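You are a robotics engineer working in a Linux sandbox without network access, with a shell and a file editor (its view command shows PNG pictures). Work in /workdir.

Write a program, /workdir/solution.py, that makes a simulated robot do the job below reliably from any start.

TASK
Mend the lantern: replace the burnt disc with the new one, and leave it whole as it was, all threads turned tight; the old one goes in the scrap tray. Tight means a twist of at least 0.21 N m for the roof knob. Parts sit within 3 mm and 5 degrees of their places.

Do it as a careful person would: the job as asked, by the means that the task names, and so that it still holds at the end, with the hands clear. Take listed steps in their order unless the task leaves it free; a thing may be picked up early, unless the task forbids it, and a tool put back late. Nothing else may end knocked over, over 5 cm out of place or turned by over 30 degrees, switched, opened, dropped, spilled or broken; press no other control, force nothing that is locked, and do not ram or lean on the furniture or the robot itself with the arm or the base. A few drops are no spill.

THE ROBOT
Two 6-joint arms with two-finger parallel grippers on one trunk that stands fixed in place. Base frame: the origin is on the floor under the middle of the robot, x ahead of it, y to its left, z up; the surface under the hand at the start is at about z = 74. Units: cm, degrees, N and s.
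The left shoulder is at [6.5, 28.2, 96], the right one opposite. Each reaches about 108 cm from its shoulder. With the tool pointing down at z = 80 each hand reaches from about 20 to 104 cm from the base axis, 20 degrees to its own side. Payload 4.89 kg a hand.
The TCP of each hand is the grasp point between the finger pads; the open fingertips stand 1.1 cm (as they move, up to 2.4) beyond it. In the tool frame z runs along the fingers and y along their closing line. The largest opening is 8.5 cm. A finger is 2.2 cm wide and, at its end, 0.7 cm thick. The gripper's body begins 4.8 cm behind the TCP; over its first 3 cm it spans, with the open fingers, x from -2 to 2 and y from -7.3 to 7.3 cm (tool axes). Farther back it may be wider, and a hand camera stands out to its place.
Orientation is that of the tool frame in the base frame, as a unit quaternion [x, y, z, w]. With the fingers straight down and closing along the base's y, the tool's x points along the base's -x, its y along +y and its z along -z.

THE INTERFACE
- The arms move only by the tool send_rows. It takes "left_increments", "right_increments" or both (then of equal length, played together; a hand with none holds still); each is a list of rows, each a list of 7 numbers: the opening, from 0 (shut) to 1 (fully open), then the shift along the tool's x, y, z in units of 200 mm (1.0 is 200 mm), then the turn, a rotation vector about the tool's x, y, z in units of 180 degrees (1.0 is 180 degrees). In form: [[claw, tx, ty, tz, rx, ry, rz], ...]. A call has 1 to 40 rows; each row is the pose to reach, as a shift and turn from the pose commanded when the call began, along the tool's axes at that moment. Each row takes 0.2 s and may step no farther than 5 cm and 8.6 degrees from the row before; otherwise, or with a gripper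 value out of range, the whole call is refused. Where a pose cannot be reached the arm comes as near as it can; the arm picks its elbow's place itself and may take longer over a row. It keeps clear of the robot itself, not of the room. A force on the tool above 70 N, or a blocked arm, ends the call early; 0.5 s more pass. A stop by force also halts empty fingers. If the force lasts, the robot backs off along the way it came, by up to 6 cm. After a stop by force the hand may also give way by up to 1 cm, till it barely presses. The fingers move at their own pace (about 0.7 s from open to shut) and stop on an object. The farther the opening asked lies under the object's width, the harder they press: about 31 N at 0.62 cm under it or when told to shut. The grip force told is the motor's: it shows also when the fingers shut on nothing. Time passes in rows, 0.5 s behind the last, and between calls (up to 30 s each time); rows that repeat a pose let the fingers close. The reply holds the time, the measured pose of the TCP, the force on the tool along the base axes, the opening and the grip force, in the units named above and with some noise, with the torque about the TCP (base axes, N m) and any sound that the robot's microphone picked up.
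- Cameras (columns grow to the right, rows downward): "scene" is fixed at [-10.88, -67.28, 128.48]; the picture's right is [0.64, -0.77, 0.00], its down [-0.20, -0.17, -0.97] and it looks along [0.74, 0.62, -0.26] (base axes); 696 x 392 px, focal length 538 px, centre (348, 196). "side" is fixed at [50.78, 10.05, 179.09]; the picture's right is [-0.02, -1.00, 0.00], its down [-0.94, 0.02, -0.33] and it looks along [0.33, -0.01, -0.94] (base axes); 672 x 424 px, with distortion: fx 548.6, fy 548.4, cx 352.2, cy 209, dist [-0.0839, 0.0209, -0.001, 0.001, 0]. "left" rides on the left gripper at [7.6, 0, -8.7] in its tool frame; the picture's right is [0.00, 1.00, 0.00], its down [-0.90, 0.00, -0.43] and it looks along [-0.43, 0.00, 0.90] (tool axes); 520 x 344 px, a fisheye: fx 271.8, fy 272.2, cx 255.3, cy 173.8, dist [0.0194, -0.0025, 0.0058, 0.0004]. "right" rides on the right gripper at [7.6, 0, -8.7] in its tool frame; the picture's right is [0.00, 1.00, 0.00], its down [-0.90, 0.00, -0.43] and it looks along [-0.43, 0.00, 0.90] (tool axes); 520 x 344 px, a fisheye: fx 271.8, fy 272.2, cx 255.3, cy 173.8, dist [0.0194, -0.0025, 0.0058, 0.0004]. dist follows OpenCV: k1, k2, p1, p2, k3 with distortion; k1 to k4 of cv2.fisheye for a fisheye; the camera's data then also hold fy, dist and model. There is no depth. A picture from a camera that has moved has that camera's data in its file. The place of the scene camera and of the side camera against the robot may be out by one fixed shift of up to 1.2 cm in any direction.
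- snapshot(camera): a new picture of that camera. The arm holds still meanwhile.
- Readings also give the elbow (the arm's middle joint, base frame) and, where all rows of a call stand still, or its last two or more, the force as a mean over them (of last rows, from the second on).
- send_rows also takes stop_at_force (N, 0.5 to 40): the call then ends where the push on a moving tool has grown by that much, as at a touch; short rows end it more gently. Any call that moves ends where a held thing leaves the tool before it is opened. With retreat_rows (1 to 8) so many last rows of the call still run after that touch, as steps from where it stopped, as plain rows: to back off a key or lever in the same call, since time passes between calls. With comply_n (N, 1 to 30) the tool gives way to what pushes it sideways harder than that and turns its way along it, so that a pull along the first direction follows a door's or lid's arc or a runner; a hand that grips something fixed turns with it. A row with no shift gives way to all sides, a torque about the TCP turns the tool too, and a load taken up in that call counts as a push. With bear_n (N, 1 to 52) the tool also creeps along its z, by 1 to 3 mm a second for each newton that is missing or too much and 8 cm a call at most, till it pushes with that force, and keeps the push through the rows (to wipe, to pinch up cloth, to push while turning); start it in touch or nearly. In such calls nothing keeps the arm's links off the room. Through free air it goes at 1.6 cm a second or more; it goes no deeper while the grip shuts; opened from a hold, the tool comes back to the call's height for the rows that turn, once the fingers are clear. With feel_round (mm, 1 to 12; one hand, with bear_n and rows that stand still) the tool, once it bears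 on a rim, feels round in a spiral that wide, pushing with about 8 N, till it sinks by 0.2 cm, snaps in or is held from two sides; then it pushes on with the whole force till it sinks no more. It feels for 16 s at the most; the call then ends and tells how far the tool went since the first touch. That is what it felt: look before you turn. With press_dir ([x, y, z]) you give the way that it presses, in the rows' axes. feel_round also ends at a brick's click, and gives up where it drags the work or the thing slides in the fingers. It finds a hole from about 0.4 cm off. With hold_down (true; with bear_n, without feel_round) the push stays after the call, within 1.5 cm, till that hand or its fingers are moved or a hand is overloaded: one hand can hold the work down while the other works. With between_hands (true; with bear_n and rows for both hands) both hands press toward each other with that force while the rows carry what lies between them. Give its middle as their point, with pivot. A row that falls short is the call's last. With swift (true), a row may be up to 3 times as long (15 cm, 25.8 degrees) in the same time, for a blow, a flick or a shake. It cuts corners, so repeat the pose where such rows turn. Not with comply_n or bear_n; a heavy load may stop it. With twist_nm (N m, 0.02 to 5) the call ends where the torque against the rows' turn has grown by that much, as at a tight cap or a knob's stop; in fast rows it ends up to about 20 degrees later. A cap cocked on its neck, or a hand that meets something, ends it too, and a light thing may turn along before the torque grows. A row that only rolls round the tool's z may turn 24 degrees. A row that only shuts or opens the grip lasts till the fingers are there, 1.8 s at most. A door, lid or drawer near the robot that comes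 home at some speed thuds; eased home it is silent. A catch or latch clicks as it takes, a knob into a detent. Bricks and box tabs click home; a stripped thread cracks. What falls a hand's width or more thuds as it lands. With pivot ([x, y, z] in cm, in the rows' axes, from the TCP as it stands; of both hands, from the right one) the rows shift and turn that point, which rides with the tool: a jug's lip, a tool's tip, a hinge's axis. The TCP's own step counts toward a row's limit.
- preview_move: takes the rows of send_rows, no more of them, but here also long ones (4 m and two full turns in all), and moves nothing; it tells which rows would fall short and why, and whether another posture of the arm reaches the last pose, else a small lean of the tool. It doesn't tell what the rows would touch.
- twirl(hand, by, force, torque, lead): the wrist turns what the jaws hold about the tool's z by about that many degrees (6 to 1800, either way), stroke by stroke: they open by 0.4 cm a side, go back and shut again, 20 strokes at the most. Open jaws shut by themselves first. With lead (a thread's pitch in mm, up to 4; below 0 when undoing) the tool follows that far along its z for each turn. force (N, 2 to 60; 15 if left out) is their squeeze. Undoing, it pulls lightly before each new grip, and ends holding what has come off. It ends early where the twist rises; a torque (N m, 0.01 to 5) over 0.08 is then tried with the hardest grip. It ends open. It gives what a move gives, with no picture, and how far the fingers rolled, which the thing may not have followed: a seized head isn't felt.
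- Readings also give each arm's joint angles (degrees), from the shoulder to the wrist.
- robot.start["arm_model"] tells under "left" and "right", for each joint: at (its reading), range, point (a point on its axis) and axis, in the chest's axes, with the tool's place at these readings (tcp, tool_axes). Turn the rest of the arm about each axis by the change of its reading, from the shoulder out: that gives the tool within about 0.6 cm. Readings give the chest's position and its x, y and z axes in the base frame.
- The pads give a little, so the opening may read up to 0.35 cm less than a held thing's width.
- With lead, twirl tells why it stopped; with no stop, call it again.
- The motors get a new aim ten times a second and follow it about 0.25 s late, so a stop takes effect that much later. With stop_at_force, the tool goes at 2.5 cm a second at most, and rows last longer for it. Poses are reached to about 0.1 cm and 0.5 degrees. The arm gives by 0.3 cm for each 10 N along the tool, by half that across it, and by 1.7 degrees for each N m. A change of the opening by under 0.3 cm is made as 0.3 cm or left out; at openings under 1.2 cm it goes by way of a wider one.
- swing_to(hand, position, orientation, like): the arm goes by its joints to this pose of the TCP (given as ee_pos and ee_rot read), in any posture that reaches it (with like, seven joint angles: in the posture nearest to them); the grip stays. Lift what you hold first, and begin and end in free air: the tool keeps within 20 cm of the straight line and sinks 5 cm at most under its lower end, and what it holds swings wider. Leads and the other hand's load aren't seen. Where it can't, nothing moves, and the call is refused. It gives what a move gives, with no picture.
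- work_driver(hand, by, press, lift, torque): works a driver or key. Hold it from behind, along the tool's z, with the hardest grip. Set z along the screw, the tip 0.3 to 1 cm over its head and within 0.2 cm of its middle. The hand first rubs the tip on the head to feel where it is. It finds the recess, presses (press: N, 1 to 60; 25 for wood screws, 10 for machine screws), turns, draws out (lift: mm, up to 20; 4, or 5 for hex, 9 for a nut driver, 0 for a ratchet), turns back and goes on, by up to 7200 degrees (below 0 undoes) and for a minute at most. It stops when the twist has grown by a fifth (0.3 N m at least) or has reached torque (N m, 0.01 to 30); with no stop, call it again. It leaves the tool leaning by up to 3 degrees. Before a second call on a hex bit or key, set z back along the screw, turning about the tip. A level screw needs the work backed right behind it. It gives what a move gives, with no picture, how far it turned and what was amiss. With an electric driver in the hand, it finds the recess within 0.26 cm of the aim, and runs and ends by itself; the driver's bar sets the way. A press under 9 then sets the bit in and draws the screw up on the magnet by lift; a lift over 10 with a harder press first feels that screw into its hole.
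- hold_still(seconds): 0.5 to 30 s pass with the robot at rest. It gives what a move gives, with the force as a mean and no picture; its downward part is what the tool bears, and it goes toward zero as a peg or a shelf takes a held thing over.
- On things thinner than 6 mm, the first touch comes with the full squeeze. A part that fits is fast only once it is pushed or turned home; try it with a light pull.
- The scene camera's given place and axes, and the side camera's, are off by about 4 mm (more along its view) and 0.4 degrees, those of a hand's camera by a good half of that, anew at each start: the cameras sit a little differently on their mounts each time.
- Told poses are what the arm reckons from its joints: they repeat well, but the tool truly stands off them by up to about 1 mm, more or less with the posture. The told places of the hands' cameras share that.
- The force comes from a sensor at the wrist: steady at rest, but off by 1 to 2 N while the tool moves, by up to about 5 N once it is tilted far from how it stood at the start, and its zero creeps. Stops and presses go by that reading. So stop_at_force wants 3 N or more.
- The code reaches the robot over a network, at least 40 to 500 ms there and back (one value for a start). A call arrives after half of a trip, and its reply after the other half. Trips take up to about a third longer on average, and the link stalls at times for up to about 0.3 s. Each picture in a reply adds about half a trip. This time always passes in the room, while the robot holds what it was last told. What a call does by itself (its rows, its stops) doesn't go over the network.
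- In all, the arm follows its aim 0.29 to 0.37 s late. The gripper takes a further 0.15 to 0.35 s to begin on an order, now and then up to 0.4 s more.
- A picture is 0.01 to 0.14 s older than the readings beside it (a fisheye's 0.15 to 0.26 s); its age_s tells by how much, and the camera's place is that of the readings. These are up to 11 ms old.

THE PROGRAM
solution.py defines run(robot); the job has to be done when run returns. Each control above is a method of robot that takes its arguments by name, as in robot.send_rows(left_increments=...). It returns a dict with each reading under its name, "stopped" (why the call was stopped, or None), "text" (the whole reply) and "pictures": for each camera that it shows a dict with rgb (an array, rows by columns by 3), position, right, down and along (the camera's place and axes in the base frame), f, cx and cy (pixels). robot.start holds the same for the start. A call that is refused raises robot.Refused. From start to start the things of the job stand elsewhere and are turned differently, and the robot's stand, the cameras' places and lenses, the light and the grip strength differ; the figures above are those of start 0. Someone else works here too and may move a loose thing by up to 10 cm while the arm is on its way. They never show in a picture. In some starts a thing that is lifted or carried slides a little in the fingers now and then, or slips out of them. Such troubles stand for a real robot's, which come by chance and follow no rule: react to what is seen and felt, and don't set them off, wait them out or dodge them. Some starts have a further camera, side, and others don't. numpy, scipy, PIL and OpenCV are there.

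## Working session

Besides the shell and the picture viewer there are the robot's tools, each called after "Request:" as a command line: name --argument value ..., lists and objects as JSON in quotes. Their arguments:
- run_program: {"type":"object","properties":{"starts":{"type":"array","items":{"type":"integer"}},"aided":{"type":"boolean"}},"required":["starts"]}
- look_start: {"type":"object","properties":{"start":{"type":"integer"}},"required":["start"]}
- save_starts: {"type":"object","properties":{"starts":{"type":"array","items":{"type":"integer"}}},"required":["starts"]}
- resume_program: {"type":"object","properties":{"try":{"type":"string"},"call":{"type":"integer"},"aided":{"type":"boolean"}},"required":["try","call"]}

Start 0 reads:
time_s: 0.0
left_ee_pos: [54.51, 30.24, 118.97]
left_ee_rot: [-0.002, 1.0, -0.001, 0.0]
left_force: [-0.2, -0.2, 0.3]
left_wrist_torque: [0.03, -0.02, 0.0]
left_grip_width: 8.53
left_finger_force: 0.1
left_joint angles: [-2.0, -1.1, 0.0, 84.2, 83.1, 89.9, -1.8]
left_elbow: [5.2, 41.32, 138.49]
right_ee_pos: [54.0, -14.97, 116.68]
right_ee_rot: [0.001, 1.0, 0.001, 0.001]
right_force: [-0.1, 0.2, 0.1]
right_wrist_torque: [-0.03, -0.02, 0.0]
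right_grip_width: 8.53
right_finger_force: 0.1
right_joint angles: [15.3, 5.8, 0.0, 80.4, 86.3, 89.9, 15.4]
right_elbow: [9.9, -40.19, 138.28]
chest position: [0.01, -0.01, 96.02]
chest axes: [[1.0, 0.0, 0.0], [0.0, 1.0, 0.0], [0.0, 0.0, 1.0]]
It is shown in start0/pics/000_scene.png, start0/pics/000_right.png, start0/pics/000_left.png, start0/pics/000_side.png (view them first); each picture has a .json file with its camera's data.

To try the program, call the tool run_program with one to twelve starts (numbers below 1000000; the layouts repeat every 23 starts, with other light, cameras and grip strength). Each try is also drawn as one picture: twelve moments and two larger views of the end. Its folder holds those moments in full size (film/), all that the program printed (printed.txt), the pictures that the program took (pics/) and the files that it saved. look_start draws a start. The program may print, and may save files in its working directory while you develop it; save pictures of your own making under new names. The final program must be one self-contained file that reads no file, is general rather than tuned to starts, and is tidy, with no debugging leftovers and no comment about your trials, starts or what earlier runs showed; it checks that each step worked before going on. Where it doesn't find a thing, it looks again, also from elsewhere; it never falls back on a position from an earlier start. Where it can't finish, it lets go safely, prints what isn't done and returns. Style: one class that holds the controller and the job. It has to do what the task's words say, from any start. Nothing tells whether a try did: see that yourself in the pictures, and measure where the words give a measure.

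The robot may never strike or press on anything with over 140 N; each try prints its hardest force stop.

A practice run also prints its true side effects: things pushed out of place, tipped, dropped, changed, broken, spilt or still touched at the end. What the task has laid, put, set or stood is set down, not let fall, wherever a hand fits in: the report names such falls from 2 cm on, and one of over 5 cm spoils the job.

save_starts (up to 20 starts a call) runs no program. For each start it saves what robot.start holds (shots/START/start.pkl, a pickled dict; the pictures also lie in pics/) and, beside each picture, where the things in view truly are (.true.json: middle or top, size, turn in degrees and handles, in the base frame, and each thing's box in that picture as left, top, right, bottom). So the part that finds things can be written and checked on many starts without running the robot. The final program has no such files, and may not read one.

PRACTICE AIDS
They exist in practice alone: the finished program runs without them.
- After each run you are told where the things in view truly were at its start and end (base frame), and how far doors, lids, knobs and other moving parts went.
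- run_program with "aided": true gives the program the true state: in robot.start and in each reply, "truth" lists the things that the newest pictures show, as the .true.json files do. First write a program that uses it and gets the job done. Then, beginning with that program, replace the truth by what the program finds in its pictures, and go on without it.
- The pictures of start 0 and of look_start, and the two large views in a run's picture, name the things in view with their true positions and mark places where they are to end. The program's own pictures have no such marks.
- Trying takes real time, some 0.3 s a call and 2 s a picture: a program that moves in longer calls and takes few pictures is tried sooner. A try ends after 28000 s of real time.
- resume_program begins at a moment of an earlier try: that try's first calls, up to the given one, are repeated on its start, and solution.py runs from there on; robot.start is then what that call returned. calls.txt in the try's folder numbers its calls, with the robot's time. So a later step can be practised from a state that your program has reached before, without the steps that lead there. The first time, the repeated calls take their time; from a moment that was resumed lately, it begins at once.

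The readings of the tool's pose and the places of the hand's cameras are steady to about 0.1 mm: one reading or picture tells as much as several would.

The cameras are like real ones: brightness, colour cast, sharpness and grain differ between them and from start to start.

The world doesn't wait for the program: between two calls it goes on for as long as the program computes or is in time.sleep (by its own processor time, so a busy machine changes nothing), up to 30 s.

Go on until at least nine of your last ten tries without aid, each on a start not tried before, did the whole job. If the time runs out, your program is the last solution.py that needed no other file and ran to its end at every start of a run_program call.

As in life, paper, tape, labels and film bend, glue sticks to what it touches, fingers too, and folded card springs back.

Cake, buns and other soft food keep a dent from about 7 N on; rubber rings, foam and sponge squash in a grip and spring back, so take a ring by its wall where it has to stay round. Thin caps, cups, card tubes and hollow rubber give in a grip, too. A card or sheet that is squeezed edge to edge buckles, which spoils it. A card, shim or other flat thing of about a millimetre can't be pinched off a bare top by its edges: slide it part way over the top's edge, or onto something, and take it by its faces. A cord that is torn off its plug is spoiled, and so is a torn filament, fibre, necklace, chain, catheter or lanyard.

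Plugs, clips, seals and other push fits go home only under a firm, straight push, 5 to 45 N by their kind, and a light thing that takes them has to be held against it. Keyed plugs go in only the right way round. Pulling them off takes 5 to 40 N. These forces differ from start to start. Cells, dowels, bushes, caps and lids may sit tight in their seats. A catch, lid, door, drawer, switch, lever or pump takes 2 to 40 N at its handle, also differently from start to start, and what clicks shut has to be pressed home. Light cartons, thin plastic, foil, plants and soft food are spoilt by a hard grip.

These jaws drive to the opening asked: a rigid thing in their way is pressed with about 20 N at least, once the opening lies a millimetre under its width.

```bash
cd /workdir; ls -laR . | head -50; for f in start0/pics/*.json; do echo $f; cat $f; echo; done; nproc; python3 -V
```

```text
.:
total 16
drwxr-xr-x  4 agent agent 4096 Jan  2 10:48 .
drwxr-xr-x 22 root  root  4096 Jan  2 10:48 ..
drwxr-xr-x  2 agent agent 4096 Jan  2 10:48 pics
drwxr-xr-x  3 agent agent 4096 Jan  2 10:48 start0

./pics:
total 8
drwxr-xr-x 2 agent agent 4096 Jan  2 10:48 .
drwxr-xr-x 4 agent agent 4096 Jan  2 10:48 ..

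./start0:
total 12
drwxr-xr-x 3 agent agent 4096 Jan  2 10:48 .
drwxr-xr-x 4 agent agent 4096 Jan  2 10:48 ..
drwxr-xr-x 2 agent agent 4096 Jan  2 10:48 pics

./start0/pics:
total 1192
drwxr-xr-x 2 agent agent   4096 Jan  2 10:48 .
drwxr-xr-x 3 agent agent   4096 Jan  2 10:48 ..
-rw-r--r-- 1 agent agent    266 Jan  1  1970 000_left.json
-rw-r--r-- 1 agent agent 226563 Jan  1  1970 000_left.png
-rw-r--r-- 1 agent agent    267 Jan  1  1970 000_right.json
-rw-r--r-- 1 agent agent 229677 Jan  1  1970 000_right.png
-rw-r--r-- 1 agent agent    198 Jan  1  1970 000_scene.json
-rw-r--r-- 1 agent agent 398223 Jan  1  1970 000_scene.png
-rw-r--r-- 1 agent agent    273 Jan  1  1970 000_side.json
-rw-r--r-- 1 agent agent 329863 Jan  1  1970 000_side.png
start0/pics/000_left.json
{"position": [47.0, 30.22, 127.54], "right": [-0.0035, 1.0, -0.0022], "down": [0.9029, 0.0041, 0.43], "along": [0.43, -0.0005, -0.9029], "f": 271.8, "cx": 255.3, "cy": 173.8, "fy": 272.2, "dist": [0.0194, -0.0025, 0.0058, 0.0004], "model": "fisheye", "age_s": 0.234}
start0/pics/000_right.json
{"position": [46.4, -14.9, 125.43], "right": [0.002, 1.0, 0.0007], "down": [0.9023, -0.002, 0.4311], "along": [0.4311, -0.0002, -0.9023], "f": 271.8, "cx": 255.3, "cy": 173.8, "fy": 272.2, "dist": [0.0194, -0.0025, 0.0058, 0.0004], "model": "fisheye", "age_s": 0.198}
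start0/pics/000_scene.json
{"position": [-10.88, -67.28, 128.48], "right": [0.6438, -0.7652, 0.0], "down": [-0.1966, -0.1654, -0.9664], "along": [0.7395, 0.6222, -0.2569], "f": 538.5, "cx": 348.0, "cy": 196.0, "age_s": 0.045}
start0/pics/000_side.json
{"position": [50.78, 10.05, 179.09], "right": [-0.0205, -0.9998, 0.0], "down": [-0.9427, 0.0193, -0.333], "along": [0.3329, -0.0068, -0.9429], "f": 548.6, "cx": 352.2, "cy": 209.0, "fy": 548.4, "dist": [-0.0839, 0.0209, -0.001, 0.001, 0], "model": "radial", "age_s": 0.077}
2
Python 3.13.15
```

View /workdir/start0/pics/000_scene.png

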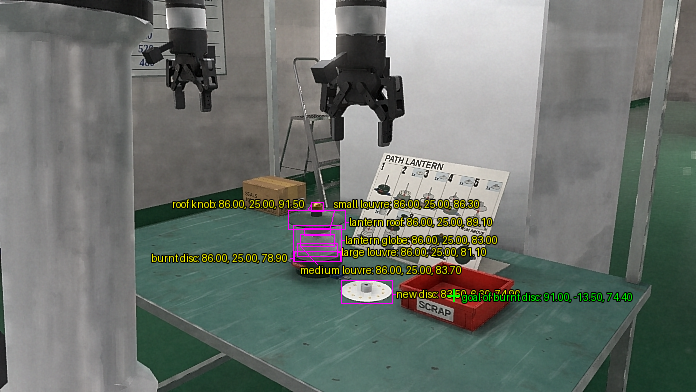

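View /workdir/start0/pics/000_side.png

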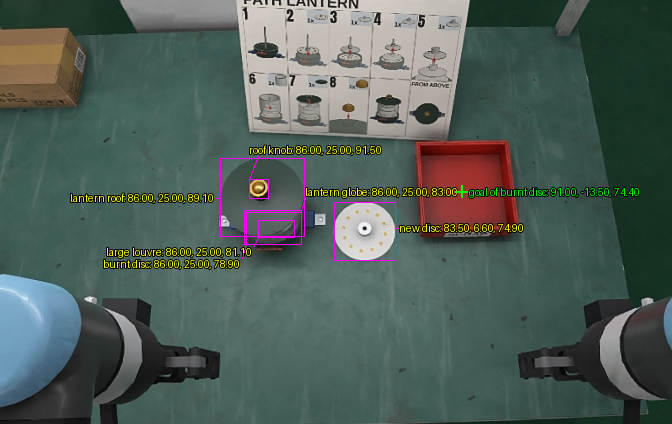

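View /workdir/start0/pics/000_right.png

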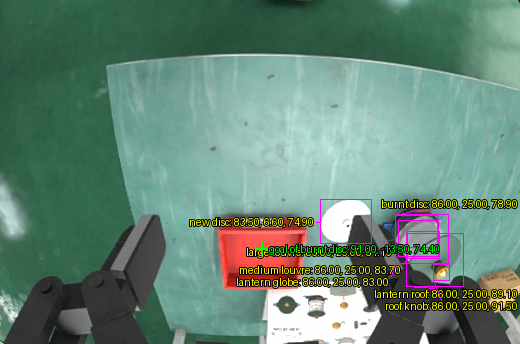

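View /workdir/start0/pics/000_left.png

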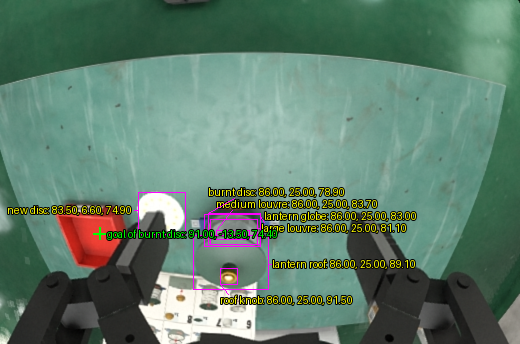

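Request:
save_starts --starts '[0,1,2,3,4,5,6,7,8,9,10,11,12,13,14,15,16,17,18,19]'

```text
shots/0: start.pkl, pics/000_scene.true.json, pics/000_right.true.json, pics/000_left.true.json, pics/000_side.true.json
shots/1: start.pkl, pics/000_scene.true.json, pics/000_right.true.json, pics/000_left.true.json, pics/000_side.true.json
shots/2: start.pkl, pics/000_scene.true.json, pics/000_right.true.json, pics/000_left.true.json, pics/000_side.true.json
shots/3: start.pkl, pics/000_scene.true.json, pics/000_right.true.json, pics/000_left.true.json, pics/000_side.true.json
shots/4: start.pkl, pics/000_scene.true.json, pics/000_right.true.json, pics/000_left.true.json, pics/000_side.true.json
shots/5: start.pkl, pics/000_scene.true.json, pics/000_right.true.json, pics/000_left.true.json, pics/000_side.true.json
shots/6: start.pkl, pics/000_scene.true.json, pics/000_right.true.json, pics/000_left.true.json, pics/000_side.true.json
shots/7: start.pkl, pics/000_scene.true.json, pics/000_right.true.json, pics/000_left.true.json, pics/000_side.true.json
shots/8: start.pkl, pics/000_scene.true.json, pics/000_right.true.json, pics/000_left.true.json, pics/000_side.true.json
shots/9: start.pkl, pics/000_scene.true.json, pics/000_right.true.json, pics/000_left.true.json, pics/000_side.true.json
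shots/10: start.pkl, pics/000_scene.true.json, pics/000_right.true.json, pics/000_left.true.json, pics/000_side.true.json
shots/11: start.pkl, pics/000_scene.true.json, pics/000_right.true.json, pics/000_left.true.json, pics/000_side.true.json
shots/12: start.pkl, pics/000_scene.true.json, pics/000_right.true.json, pics/000_left.true.json, pics/000_side.true.json
shots/13: start.pkl, pics/000_scene.true.json, pics/000_right.true.json, pics/000_left.true.json, pics/000_side.true.json
shots/14: start.pkl, pics/000_scene.true.json, pics/000_right.true.json, pics/000_left.true.json, pics/000_side.true.json
shots/15: start.pkl, pics/000_scene.true.json, pics/000_right.true.json, pics/000_left.true.json, pics/000_side.true.json
shots/16: start.pkl, pics/000_scene.true.json, pics/000_right.true.json, pics/000_left.true.json, pics/000_side.true.json
shots/17: start.pkl, pics/000_scene.true.json, pics/000_right.true.json, pics/000_left.true.json, pics/000_side.true.json
shots/18: start.pkl, pics/000_scene.true.json, pics/000_right.true.json, pics/000_left.true.json, pics/000_side.true.json
shots/19: start.pkl, pics/000_scene.true.json, pics/000_right.true.json, pics/000_left.true.json, pics/000_side.true.json
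```

```bash
cd /workdir; ls shots shots/0 shots/0/* pics | head -80; cat shots/0/pics/*scene.true.json
```

```text
shots/0/start.pkl

pics:

shots:
0
1
10
11
12
13
14
15
16
17
18
19
2
3
4
5
6
7
8
9

shots/0:
pics
start.pkl

shots/0/pics:
000_left.json
000_left.png
000_left.true.json
000_right.json
000_right.png
000_right.true.json
000_scene.json
000_scene.png
000_scene.true.json
000_side.json
000_side.png
000_side.true.json
{"time_s": 0.0, "things": [{"name": "new disc", "centre": [83.5, 6.6, 74.9], "size": [12.2, 12.2, 1.8], "yaw": -160.0, "tilt": 0, "foot_top_z": [74.0, 75.8], "box": [341, 280, 392, 303]}, {"name": "large louvre", "centre": [86.0, 25.0, 81.1], "size": [10.6, 10.6, 2.6], "yaw": -90.0, "tilt": 0, "foot_top_z": [79.8, 82.4], "box": [297, 243, 337, 256]}, {"name": "medium louvre", "centre": [86.0, 25.0, 83.7], "size": [8.8, 8.8, 2.6], "yaw": -90.0, "tilt": 0, "foot_top_z": [82.4, 85.0], "box": [300, 234, 334, 246]}, {"name": "small louvre", "centre": [86.0, 25.0, 86.3], "size": [7.0, 7.0, 2.6], "yaw": -90.0, "tilt": 0, "foot_top_z": [85.0, 87.6], "box": [304, 228, 330, 235]}, {"name": "lantern globe", "centre": [86.0, 25.0, 83.0], "size": [12.4, 12.4, 9.5], "yaw": -90.0, "tilt": 0, "foot_top_z": [78.3, 87.8], "box": [293, 225, 341, 261]}, {"name": "lantern roof", "centre": [86.0, 25.0, 89.1], "size": [14.8, 14.8, 2.6], "yaw": -90.0, "tilt": 0, "foot_top_z": [87.8, 90.4], "box": [288, 210, 345, 229]}, {"name": "roof knob", "centre": [86.0, 25.0, 91.5], "size": [3.2, 3.2, 2.2], "yaw": -90.0, "tilt": 0, "foot_top_z": [90.4, 92.6], "box": [311, 202, 323, 211]}, {"name": "burnt disc", "centre": [86.0, 25.0, 78.9], "size": [12.2, 12.2, 1.8], "yaw": -90.0, "tilt": 0, "foot_top_z": [78.0, 79.8], "box": [294, 251, 340, 261]}, {"name": "scrap tray", "top": [91.0,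 -13.5, 74.4], "size": [16.4, 16.4], "yaw": -90.0}]}
```

```bash
cd /workdir; cat > summ.py <<'E'
import json,glob,pickle,sys
for s in sorted(int(p.split('/')[1]) for p in glob.glob('shots/*')):
    th={}
    for f in glob.glob(f'shots/{s}/pics/*.true.json'):
        for t in json.load(open(f))['things']: th[t['name']]=t
    st=pickle.load(open(f'shots/{s}/start.pkl','rb'))
    print(s, list(st['pictures'].keys()), 'L',st['left_ee_pos'],'R',st['right_ee_pos'], st['chest position'] if 'chest position' in st else '')
    for n,t in th.items():
        print('    ',n,t.get('centre',t.get('top')),t['size'],t['yaw'],t.get('foot_top_z'))
E
python3 summ.py; python3 -c "
import pickle
st=pickle.load(open('shots/0/start.pkl','rb'))
for k,v in st.items():
    if k!='pictures': print(k,v)
print({k:(v if k!='rgb' else v.shape) for k,v in st['pictures']['left'].items()})
"
```

```text
0 ['scene', 'right', 'left', 'side'] L [54.51, 30.24, 118.97] R [54.0, -14.97, 116.68] [0.01, -0.01, 96.02]
     new disc [83.5, 6.6, 74.9] [12.2, 12.2, 1.8] -160.0 [74.0, 75.8]
     large louvre [86.0, 25.0, 81.1] [10.6, 10.6, 2.6] -90.0 [79.8, 82.4]
     medium louvre [86.0, 25.0, 83.7] [8.8, 8.8, 2.6] -90.0 [82.4, 85.0]
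     small louvre [86.0, 25.0, 86.3] [7.0, 7.0, 2.6] -90.0 [85.0, 87.6]
     lantern globe [86.0, 25.0, 83.0] [12.4, 12.4, 9.5] -90.0 [78.3, 87.8]
     lantern roof [86.0, 25.0, 89.1] [14.8, 14.8, 2.6] -90.0 [87.8, 90.4]
     roof knob [86.0, 25.0, 91.5] [3.2, 3.2, 2.2] -90.0 [90.4, 92.6]
     burnt disc [86.0, 25.0, 78.9] [12.2, 12.2, 1.8] -90.0 [78.0, 79.8]
     scrap tray [91.0, -13.5, 74.4] [16.4, 16.4] -90.0 None
1 ['scene', 'right', 'left', 'side'] L [64.42, 37.01, 110.37] R [52.98, -18.34, 119.69] [-0.01, 0.0, 95.99]
     new disc [63.7, 18.1, 74.9] [12.2, 12.2, 1.8] -159.0 [74.0, 75.8]
     large louvre [86.0, 20.0, 81.1] [10.6, 10.6, 2.6] -90.0 [79.8, 82.4]
     medium louvre [86.0, 20.0, 83.7] [8.8, 8.8, 2.6] -90.0 [82.4, 85.0]
     lantern globe [86.0, 20.0, 83.0] [12.4, 12.4, 9.5] -90.0 [78.3, 87.8]
     lantern roof [86.0, 20.0, 89.1] [14.8, 14.8, 2.6] -90.0 [87.8, 90.4]
     roof knob [86.0, 20.0, 91.5] [3.2, 3.2, 2.2] -90.0 [90.4, 92.6]
     burnt disc [86.0, 20.0, 78.9] [12.2, 12.2, 1.8] -90.0 [78.0, 79.8]
     scrap tray [91.0, -18.5, 74.4] [16.4, 16.4] -90.0 None
2 ['scene', 'right', 'left', 'side'] L [48.41, 36.47, 120.72] R [60.6, -19.28, 110.54] [0.01, -0.0, 96.02]
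     new disc [68.4, 13.5, 74.9] [12.2, 12.2, 1.8] -111.0 [74.0, 75.8]
     large louvre [86.0, 20.0, 81.1] [10.6, 10.6, 2.6] -90.0 [79.8, 82.4]
     medium louvre [86.0, 20.0, 83.7] [8.8, 8.8, 2.6] -90.0 [82.4, 85.0]
     small louvre [86.0, 20.0, 86.3] [7.0, 7.0, 2.6] -90.0 [85.0, 87.6]
     lantern globe [86.0, 20.0, 83.0] [12.4, 12.4, 9.5] -90.0 [78.3, 87.8]
     lantern roof [86.0, 20.0, 89.1] [14.8, 14.8, 2.6] -90.0 [87.8, 90.4]
     roof knob [86.0, 20.0, 91.5] [3.2, 3.2, 2.2] -90.0 [90.4, 92.6]
     burnt disc [86.0, 20.0, 78.9] [12.2, 12.2, 1.8] -90.0 [78.0, 79.8]
     scrap tray [91.0, -18.5, 74.4] [16.4, 16.4] -90.0 None
3 ['scene', 'right', 'left', 'side'] L [45.88, 32.03, 119.9] R [53.92, -15.26, 110.27] [-0.01, 0.0, 96.01]
     new disc [73.3, 5.8, 74.9] [12.2, 12.2, 1.8] -76.0 [74.0, 75.8]
     large louvre [86.0, 20.0, 81.1] [10.6, 10.6, 2.6] -90.0 [79.8, 82.4]
     medium louvre [86.0, 20.0, 83.7] [8.8, 8.8, 2.6] -90.0 [82.4, 85.0]
     lantern globe [86.0, 20.0, 83.0] [12.4, 12.4, 9.5] -90.0 [78.3, 87.8]
     lantern roof [86.0, 20.0, 89.1] [14.8, 14.8, 2.6] -90.0 [87.8, 90.4]
     roof knob [86.0, 20.0, 91.5] [3.2, 3.2, 2.2] -90.0 [90.4, 92.6]
     burnt disc [86.0, 20.0, 78.9] [12.2, 12.2, 1.8] -90.0 [78.0, 79.8]
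     scrap tray [91.0, -18.5, 74.4] [16.4, 16.4] -90.0 None
4 ['scene', 'right', 'left', 'side'] L [51.24, 22.72, 113.74] R [52.5, -19.56, 113.31] [-0.0, -0.0, 95.98]
     new disc [92.6, -5.1, 74.9] [12.2, 12.2, 1.8] -170.0 [74.0, 75.8]
     large louvre [86.0, 15.0, 81.1] [10.6, 10.6, 2.6] -90.0 [79.8, 82.4]
     medium louvre [86.0, 15.0, 83.7] [8.8, 8.8, 2.6] -90.0 [82.4, 85.0]
     small louvre [86.0, 15.0, 86.3] [7.0, 7.0, 2.6] -90.0 [85.0, 87.6]
     lantern globe [86.0, 15.0, 83.0] [12.4, 12.4, 9.5] -90.0 [78.3, 87.8]
     lantern roof [86.0, 15.0, 89.1] [14.8, 14.8, 2.6] -90.0 [87.8, 90.4]
     roof knob [86.0, 15.0, 91.5] [3.2, 3.2, 2.2] -90.0 [90.4, 92.6]
     burnt disc [86.0, 15.0, 78.9] [12.2, 12.2, 1.8] -90.0 [78.0, 79.8]
     scrap tray [91.0, -23.5, 74.4] [16.4, 16.4] -90.0 None
5 ['scene', 'right', 'left', 'side'] L [55.84, 30.02, 115.11] R [53.41, -17.3, 114.26] [-0.02, 0.02, 96.03]
     new disc [90.8, -1.2, 74.9] [12.2, 12.2, 1.8] 136.0 [74.0, 75.8]
     large louvre [86.0, 15.0, 81.1] [10.6, 10.6, 2.6] -90.0 [79.8, 82.4]
     medium louvre [86.0, 15.0, 83.7] [8.8, 8.8, 2.6] -90.0 [82.4, 85.0]
     lantern globe [86.0, 15.0, 83.0] [12.4, 12.4, 9.5] -90.0 [78.3, 87.8]
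     lantern roof [86.0, 15.0, 89.1] [14.8, 14.8, 2.6] -90.0 [87.8, 90.4]
     roof knob [86.0, 15.0, 91.5] [3.2, 3.2, 2.2] -90.0 [90.4, 92.6]
     burnt disc [86.0, 15.0, 78.9] [12.2, 12.2, 1.8] -90.0 [78.0, 79.8]
     scrap tray [91.0, -23.5, 74.4] [16.4, 16.4] -90.0 None
6 ['scene', 'right', 'left', 'side'] L [60.36, 37.56, 112.59] R [54.48, -13.14, 114.23] [-0.01, -0.0, 96.0]
     new disc [97.7, 7.1, 74.9] [12.2, 12.2, 1.8] -92.0 [74.0, 75.8]
     large louvre [86.0, 25.0, 81.1] [10.6, 10.6, 2.6] -90.0 [79.8, 82.4]
     medium louvre [86.0, 25.0, 83.7] [8.8, 8.8, 2.6] -90.0 [82.4, 85.0]
     lantern globe [86.0, 25.0, 83.0] [12.4, 12.4, 9.5] -90.0 [78.3, 87.8]
     lantern roof [86.0, 25.0, 89.1] [14.8, 14.8, 2.6] -90.0 [87.8, 90.4]
     roof knob [86.0, 25.0, 91.5] [3.2, 3.2, 2.2] -90.0 [90.4, 92.6]
     burnt disc [86.0, 25.0, 78.9] [12.2, 12.2, 1.8] -90.0 [78.0, 79.8]
     scrap tray [91.0, -13.5, 74.4] [16.4, 16.4] -90.0 None
7 ['scene', 'right', 'left', 'side'] L [47.58, 29.73, 115.49] R [55.58, -21.85, 117.19] [0.02, -0.0, 96.01]
     new disc [76.6, 0.3, 74.9] [12.2, 12.2, 1.8] -86.0 [74.0, 75.8]
     large louvre [86.0, 20.0, 81.1] [10.6, 10.6, 2.6] -90.0 [79.8, 82.4]
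     medium louvre [86.0, 20.0, 83.7] [8.8, 8.8, 2.6] -90.0 [82.4, 85.0]
     lantern globe [86.0, 20.0, 83.0] [12.4, 12.4, 9.5] -90.0 [78.3, 87.8]
     lantern roof [86.0, 20.0, 89.1] [14.8, 14.8, 2.6] -90.0 [87.8, 90.4]
     roof knob [86.0, 20.0, 91.5] [3.2, 3.2, 2.2] -90.0 [90.4, 92.6]
     burnt disc [86.0, 20.0, 78.9] [12.2, 12.2, 1.8] -90.0 [78.0, 79.8]
     scrap tray [91.0, -18.5, 74.4] [16.4, 16.4] -90.0 None
8 ['scene', 'right', 'left', 'side'] L [52.1, 20.78, 110.55] R [54.33, -13.99, 114.77] [0.01, -0.0, 96.0]
     new disc [67.0, 2.7, 74.9] [12.2, 12.2, 1.8] -151.0 [74.0, 75.8]
     large louvre [86.0, 15.0, 81.1] [10.6, 10.6, 2.6] -90.0 [79.8, 82.4]
     medium louvre [86.0, 15.0, 83.7] [8.8, 8.8, 2.6] -90.0 [82.4, 85.0]
     lantern globe [86.0, 15.0, 83.0] [12.4, 12.4, 9.5] -90.0 [78.3, 87.8]
     lantern roof [86.0, 15.0, 89.1] [14.8, 14.8, 2.6] -90.0 [87.8, 90.4]
     roof knob [86.0, 15.0, 91.5] [3.2, 3.2, 2.2] -90.0 [90.4, 92.6]
     burnt disc [86.0, 15.0, 78.9] [12.2, 12.2, 1.8] -90.0 [78.0, 79.8]
     scrap tray [91.0, -23.5, 74.4] [16.4, 16.4] -90.0 None
9 ['scene', 'right', 'left', 'side'] L [52.84, 44.49, 114.67] R [54.84, -11.68, 114.59] [-0.01, -0.01, 96.01]
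     new disc [84.8, 10.2, 74.9] [12.2, 12.2, 1.8] -108.0 [74.0, 75.8]
     large louvre [86.0, 30.0, 81.1] [10.6, 10.6, 2.6] -90.0 [79.8, 82.4]
     medium louvre [86.0, 30.0, 83.7] [8.8, 8.8, 2.6] -90.0 [82.4, 85.0]
     lantern globe [86.0, 30.0, 83.0] [12.4, 12.4, 9.5] -90.0 [78.3, 87.8]
     lantern roof [86.0, 30.0, 89.1] [14.8, 14.8, 2.6] -90.0 [87.8, 90.4]
     roof knob [86.0, 30.0, 91.5] [3.2, 3.2, 2.2] -90.0 [90.4, 92.6]
     burnt disc [86.0, 30.0, 78.9] [12.2, 12.2, 1.8] -90.0 [78.0, 79.8]
     scrap tray [91.0, -8.5, 74.4] [16.4, 16.4] -90.0 None
10 ['scene', 'right', 'left', 'side'] L [50.28, 24.79, 120.77] R [52.44, -19.81, 120.42] [-0.01, 0.0, 96.01]
     new disc [79.6, 4.3, 74.9] [12.2, 12.2, 1.8] -13.0 [74.0, 75.8]
     large louvre [86.0, 20.0, 81.1] [10.6, 10.6, 2.6] -90.0 [79.8, 82.4]
     medium louvre [86.0, 20.0, 83.7] [8.8, 8.8, 2.6] -90.0 [82.4, 85.0]
     lantern globe [86.0, 20.0, 83.0] [12.4, 12.4, 9.5] -90.0 [78.3, 87.8]
     lantern roof [86.0, 20.0, 89.1] [14.8, 14.8, 2.6] -90.0 [87.8, 90.4]
     roof knob [86.0, 20.0, 91.5] [3.2, 3.2, 2.2] -90.0 [90.4, 92.6]
     burnt disc [86.0, 20.0, 78.9] [12.2, 12.2, 1.8] -90.0 [78.0, 79.8]
     scrap tray [91.0, -18.5, 74.4] [16.4, 16.4] -90.0 None
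11 ['scene', 'right', 'left', 'side'] L [62.66, 27.97, 112.14] R [56.04, -23.89, 118.75] [-0.01, -0.02, 96.03]
     new disc [64.6, 2.2, 74.9] [12.2, 12.2, 1.8] 174.0 [74.0, 75.8]
     large louvre [86.0, 10.0, 81.1] [10.6, 10.6, 2.6] -90.0 [79.8, 82.4]
     medium louvre [86.0, 10.0, 83.7] [8.8, 8.8, 2.6] -90.0 [82.4, 85.0]
     lantern globe [86.0, 10.0, 83.0] [12.4, 12.4, 9.5] -90.0 [78.3, 87.8]
     lantern roof [86.0, 10.0, 89.1] [14.8, 14.8, 2.6] -90.0 [87.8, 90.4]
     roof knob [86.0, 10.0, 91.5] [3.2, 3.2, 2.2] -90.0 [90.4, 92.6]
     burnt disc [86.0, 10.0, 78.9] [12.2, 12.2, 1.8] -90.0 [78.0, 79.8]
     scrap tray [91.0, -28.5, 74.4] [16.4, 16.4] -90.0 None
12 ['scene', 'right', 'left', 'side'] L [54.56, 32.35, 119.34] R [54.03, -14.85, 111.1] [-0.01, 0.01, 96.0]
     new disc [73.1, 1.8, 74.9] [12.2, 12.2, 1.8] 71.0 [74.0, 75.8]
     large louvre [86.0, 20.0, 81.1] [10.6, 10.6, 2.6] -90.0 [79.8, 82.4]
     medium louvre [86.0, 20.0, 83.7] [8.8, 8.8, 2.6] -90.0 [82.4, 85.0]
     lantern globe [86.0, 20.0, 83.0] [12.4, 12.4, 9.5] -90.0 [78.3, 87.8]
     lantern roof [86.0, 20.0, 89.1] [14.8, 14.8, 2.6] -90.0 [87.8, 90.4]
     roof knob [86.0, 20.0, 91.5] [3.2, 3.2, 2.2] -90.0 [90.4, 92.6]
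     burnt disc [86.0, 20.0, 78.9] [12.2, 12.2, 1.8] -90.0 [78.0, 79.8]
     scrap tray [91.0, -18.5, 74.4] [16.4, 16.4] -90.0 None
13 ['scene', 'right', 'left', 'side'] L [62.98, 49.59, 112.61] R [45.69, -12.85, 119.86] [-0.02, -0.03, 95.98]
     new disc [89.0, 6.1, 74.9] [12.2, 12.2, 1.8] -144.0 [74.0, 75.8]
     large louvre [86.0, 25.0, 81.1] [10.6, 10.6, 2.6] -90.0 [79.8, 82.4]
     medium louvre [86.0, 25.0, 83.7] [8.8, 8.8, 2.6] -90.0 [82.4, 85.0]
     lantern globe [86.0, 25.0, 83.0] [12.4, 12.4, 9.5] -90.0 [78.3, 87.8]
     lantern roof [86.0, 25.0, 89.1] [14.8, 14.8, 2.6] -90.0 [87.8, 90.4]
     roof knob [86.0, 25.0, 91.5] [3.2, 3.2, 2.2] -90.0 [90.4, 92.6]
     burnt disc [86.0, 25.0, 78.9] [12.2, 12.2, 1.8] -90.0 [78.0, 79.8]
     scrap tray [91.0, -13.5, 74.4] [16.4, 16.4] -90.0 None
14 ['scene', 'right', 'left', 'side'] L [47.41, 29.91, 120.32] R [46.03, -11.59, 117.92] [0.0, -0.01, 95.99]
     new disc [72.7, 8.2, 74.9] [12.2, 12.2, 1.8] 146.0 [74.0, 75.8]
     large louvre [86.0, 20.0, 81.1] [10.6, 10.6, 2.6] -90.0 [79.8, 82.4]
     medium louvre [86.0, 20.0, 83.7] [8.8, 8.8, 2.6] -90.0 [82.4, 85.0]
     lantern globe [86.0, 20.0, 83.0] [12.4, 12.4, 9.5] -90.0 [78.3, 87.8]
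     lantern roof [86.0, 20.0, 89.1] [14.8, 14.8, 2.6] -90.0 [87.8, 90.4]
     roof knob [86.0, 20.0, 91.5] [3.2, 3.2, 2.2] -90.0 [90.4, 92.6]
     burnt disc [86.0, 20.0, 78.9] [12.2, 12.2, 1.8] -90.0 [78.0, 79.8]
     scrap tray [91.0, -18.5, 74.4] [16.4, 16.4] -90.0 None
15 ['scene', 'right', 'left', 'side'] L [51.04, 23.24, 115.22] R [52.62, -19.17, 111.68] [0.0, -0.0, 95.98]
     new disc [88.9, 1.3, 74.9] [12.2, 12.2, 1.8] -132.0 [74.0, 75.8]
     large louvre [86.0, 20.0, 81.1] [10.6, 10.6, 2.6] -90.0 [79.8, 82.4]
     medium louvre [86.0, 20.0, 83.7] [8.8, 8.8, 2.6] -90.0 [82.4, 85.0]
     lantern globe [86.0, 20.0, 83.0] [12.4, 12.4, 9.5] -90.0 [78.3, 87.8]
     lantern roof [86.0, 20.0, 89.1] [14.8, 14.8, 2.6] -90.0 [87.8, 90.4]
     roof knob [86.0, 20.0, 91.5] [3.2, 3.2, 2.2] -90.0 [90.4, 92.6]
     burnt disc [86.0, 20.0, 78.9] [12.2, 12.2, 1.8] -90.0 [78.0, 79.8]
     scrap tray [91.0, -18.5, 74.4] [16.4, 16.4] -90.0 None
16 ['scene', 'right', 'left', 'side'] L [58.2, 41.45, 117.77] R [45.52, -13.4, 121.11] [-0.02, -0.01, 96.0]
     new disc [66.1, 7.9, 74.9] [12.2, 12.2, 1.8] 129.0 [74.0, 75.8]
     large louvre [86.0, 20.0, 81.1] [10.6, 10.6, 2.6] -90.0 [79.8, 82.4]
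     medium louvre [86.0, 20.0, 83.7] [8.8, 8.8, 2.6] -90.0 [82.4, 85.0]
     lantern globe [86.0, 20.0, 83.0] [12.4, 12.4, 9.5] -90.0 [78.3, 87.8]
     lantern roof [86.0, 20.0, 89.1] [14.8, 14.8, 2.6] -90.0 [87.8, 90.4]
     roof knob [86.0, 20.0, 91.5] [3.2, 3.2, 2.2] -90.0 [90.4, 92.6]
     burnt disc [86.0, 20.0, 78.9] [12.2, 12.2, 1.8] -90.0 [78.0, 79.8]
     scrap tray [91.0, -18.5, 74.4] [16.4, 16.4] -90.0 None
17 ['scene', 'right', 'left', 'side'] L [58.05, 31.69, 111.92] R [50.44, -24.44, 120.71] [-0.02, -0.01, 96.01]
     new disc [70.1, -9.1, 74.9] [12.2, 12.2, 1.8] -127.0 [74.0, 75.8]
     large louvre [86.0, 10.0, 81.1] [10.6, 10.6, 2.6] -90.0 [79.8, 82.4]
     medium louvre [86.0, 10.0, 83.7] [8.8, 8.8, 2.6] -90.0 [82.4, 85.0]
     lantern globe [86.0, 10.0, 83.0] [12.4, 12.4, 9.5] -90.0 [78.3, 87.8]
     lantern roof [86.0, 10.0, 89.1] [14.8, 14.8, 2.6] -90.0 [87.8, 90.4]
     roof knob [86.0, 10.0, 91.5] [3.2, 3.2, 2.2] -90.0 [90.4, 92.6]
     burnt disc [86.0, 10.0, 78.9] [12.2, 12.2, 1.8] -90.0 [78.0, 79.8]
     scrap tray [91.0, -28.5, 74.4] [16.4, 16.4] -90.0 None
18 ['scene', 'right', 'left', 'side'] L [54.38, 38.06, 110.73] R [52.88, -18.47, 119.09] [-0.02, -0.01, 95.99]
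     new disc [76.6, -0.5, 74.9] [12.2, 12.2, 1.8] -93.0 [74.0, 75.8]
     large louvre [86.0, 20.0, 81.1] [10.6, 10.6, 2.6] -90.0 [79.8, 82.4]
     medium louvre [86.0, 20.0, 83.7] [8.8, 8.8, 2.6] -90.0 [82.4, 85.0]
     lantern globe [86.0, 20.0, 83.0] [12.4, 12.4, 9.5] -90.0 [78.3, 87.8]
     lantern roof [86.0, 20.0, 89.1] [14.8, 14.8, 2.6] -90.0 [87.8, 90.4]
     roof knob [86.0, 20.0, 91.5] [3.2, 3.2, 2.2] -90.0 [90.4, 92.6]
     burnt disc [86.0, 20.0, 78.9] [12.2, 12.2, 1.8] -90.0 [78.0, 79.8]
     scrap tray [91.0, -18.5, 74.4] [16.4, 16.4] -90.0 None
19 ['scene', 'right', 'left', 'side'] L [49.55, 26.21, 114.56] R [54.21, -14.22, 113.82] [-0.01, 0.0, 96.01]
     new disc [86.6, 0.1, 74.9] [12.2, 12.2, 1.8] 79.0 [74.0, 75.8]
     large louvre [86.0, 20.0, 81.1] [10.6, 10.6, 2.6] -90.0 [79.8, 82.4]
     medium louvre [86.0, 20.0, 83.7] [8.8, 8.8, 2.6] -90.0 [82.4, 85.0]
     lantern globe [86.0, 20.0, 83.0] [12.4, 12.4, 9.5] -90.0 [78.3, 87.8]
     lantern roof [86.0, 20.0, 89.1] [14.8, 14.8, 2.6] -90.0 [87.8, 90.4]
     roof knob [86.0, 20.0, 91.5] [3.2, 3.2, 2.2] -90.0 [90.4, 92.6]
     burnt disc [86.0, 20.0, 78.9] [12.2, 12.2, 1.8] -90.0 [78.0, 79.8]
     scrap tray [91.0, -18.5, 74.4] [16.4, 16.4] -90.0 None
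stopped None
text time_s: 0.0
left_ee_pos: [54.51, 30.24, 118.97]
left_ee_rot: [-0.002, 1.0, -0.001, 0.0]
left_force: [-0.2, -0.2, 0.3]
left_wrist_torque: [0.03, -0.02, 0.0]
left_grip_width: 8.53
left_finger_force: 0.1
left_joint angles: [-2.0, -1.1, 0.0, 84.2, 83.1, 89.9, -1.8]
left_elbow: [5.2, 41.32, 138.49]
right_ee_pos: [54.0, -14.97, 116.68]
right_ee_rot: [0.001, 1.0, 0.001, 0.001]
right_force: [-0.1, 0.2, 0.1]
right_wrist_torque: [-0.03, -0.02, 0.0]
right_grip_width: 8.53
right_finger_force: 0.1
right_joint angles: [15.3, 5.8, 0.0, 80.4, 86.3, 89.9, 15.4]
right_elbow: [9.9, -40.19, 138.28]
chest position: [0.01, -0.01, 96.02]
chest axes: [[1.0, 0.0, 0.0], [0.0, 1.0, 0.0], [0.0, 0.0, 1.0]]
time_s 0.0
left_ee_pos [54.51, 30.24, 118.97]
left_ee_rot [-0.002, 1.0, -0.001, 0.0]
left_force [-0.2, -0.2, 0.3]
left_wrist_torque [0.03, -0.02, 0.0]
left_grip_width 8.53
left_finger_force 0.1
left_joint angles [-2.0, -1.1, 0.0, 84.2, 83.1, 89.9, -1.8]
left_elbow [5.2, 41.32, 138.49]
right_ee_pos [54.0, -14.97, 116.68]
right_ee_rot [0.001, 1.0, 0.001, 0.001]
right_force [-0.1, 0.2, 0.1]
right_wrist_torque [-0.03, -0.02, 0.0]
right_grip_width 8.53
right_finger_force 0.1
right_joint angles [15.3, 5.8, 0.0, 80.4, 86.3, 89.9, 15.4]
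right_elbow [9.9, -40.19, 138.28]
chest position [0.01, -0.01, 96.02]
chest axes [[1.0, 0.0, 0.0], [0.0, 1.0, 0.0], [0.0, 0.0, 1.0]]
arm_model {'left': {'at': [-1.99, -1.1, 0.01, 84.23, 83.09, 89.93, -1.8], 'range': [[-170.0, 170.0], [-95.0, 112.0], [0.0, 0.0], [2.0, 164.0], [-66.0, 273.0], [-170.0, 170.0], [-175.0, 175.0]], 'point': [[6.0, 42.0, 0.0], [6.48, 28.21, 0.0], [6.48, 28.21, 0.0], [5.21, 41.27, 42.49], [44.1, 42.63, 47.18], [44.55, 29.93, 47.18], [54.53, 30.27, 37.17]], 'axis': [[0.0, 0.0, -1.0], [-0.0348, 0.9994, 0.0], [0.0, 0.0, 0.0], [-0.0348, 0.9994, 0.0], [0.0348, -0.9994, 0.0], [0.9994, 0.0348, -0.0007], [0.0007, 0.0012, 1.0]], 'slides': [False, False, False, False, False, False, False], 'tcp': [54.52, 30.25, 22.97], 'tool_axes': [[-1.0, -0.0034, 0.0007], [-0.0034, 1.0, -0.0012], [-0.0007, -0.0012, -1.0]]}, 'right': {'at': [15.26, 5.79, 0.0, 80.44, 86.32, 89.91, 15.38], 'range': [[-170.0, 170.0], [-95.0, 112.0], [0.0, 0.0], [2.0, 164.0], [-66.0, 273.0], [-170.0, 170.0], [-175.0, 175.0]], 'point': [[6.0, -42.0, 0.0], [2.37, -28.69, 0.0], [2.37, -28.69, 0.0], [9.95, -40.2, 42.28], [47.68, -29.9, 44.86], [44.34, -17.65, 44.86], [54.0, -15.0, 34.88]], 'axis': [[0.0, 0.0, 1.0], [-0.2632, 0.9647, 0.0], [0.0, 0.0, 0.0], [-0.2632, 0.9647, 0.0], [0.2632, -0.9647, 0.0], [-0.9647, -0.2632, -0.0016], [0.0011, 0.002, -1.0]], 'slides': [False, False, False, False, False, False, False], 'tcp': [54.01, -14.97, 20.68], 'tool_axes': [[-1.0, 0.0021, -0.0011], [0.0021, 1.0, 0.002], [0.0011, 0.002, -1.0]]}}
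{'position': array([ 47.  ,  30.22, 127.54]), 'right': array([-0.0035,  1.    , -0.0022]), 'down': array([0.9029, 0.0041, 0.43  ]), 'along': array([ 4.300e-01, -5.000e-04, -9.029e-01]), 'f': 271.8, 'cx': 255.3, 'cy': 173.8, 'fy': 272.2, 'dist': array([ 0.0194, -0.0025,  0.0058,  0.0004]), 'model': 'fisheye', 'age_s': 0.234, 'rgb': (344, 520, 3)}
```

View /workdir/shots/0/pics/000_side.png

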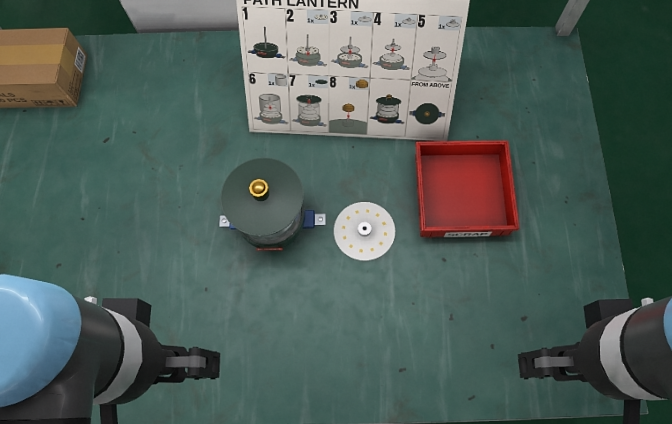

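```bash
cd /workdir; mkdir -p v; cat > sheet.py <<'E'
import sys,cv2,numpy as np
def sheet(files,out,cols=3,w=None):
    ims=[cv2.imread(f) for f in files]
    h0,w0=ims[0].shape[:2]
    w=w or w0; h=int(h0*w/w0)
    T=[]
    for f,im in zip(files,ims):
        im=cv2.resize(im,(w,h),interpolation=cv2.INTER_AREA if w<w0 else cv2.INTER_CUBIC)
        cv2.putText(im,f[-32:],(3,14),cv2.FONT_HERSHEY_SIMPLEX,0.45,(0,255,255),1)
        T.append(im)
    while len(T)%cols: T.append(np.zeros_like(T[0]))
    cv2.imwrite(out,np.vstack([np.hstack(T[i:i+cols]) for i in range(0,len(T),cols)]))
if __name__=='__main__':
    sheet(sys.argv[4:],sys.argv[1],int(sys.argv[2]),int(sys.argv[3]))
E
python3 sheet.py v/side.png 4 500 $(for i in $(seq 0 19); do echo shots/$i/pics/000_side.png; done)
python3 sheet.py v/scene.png 4 500 $(for i in $(seq 0 19); do echo shots/$i/pics/000_scene.png; done)
python3 sheet.py v/left.png 4 500 $(for i in $(seq 0 19); do echo shots/$i/pics/000_left.png; done)
python3 -c "
import cv2
im=cv2.imread('shots/0/pics/000_side.png')[0:270,200:540]
cv2.imwrite('v/z0.png',cv2.resize(im,None,fx=4,fy=4,interpolation=cv2.INTER_CUBIC))
im=cv2.imread('shots/0/pics/000_scene.png')[140:340,270:530]
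cv2.imwrite('v/z1.png',cv2.resize(im,None,fx=5,fy=5,interpolation=cv2.INTER_CUBIC))
"
```

```text
(no output)
```

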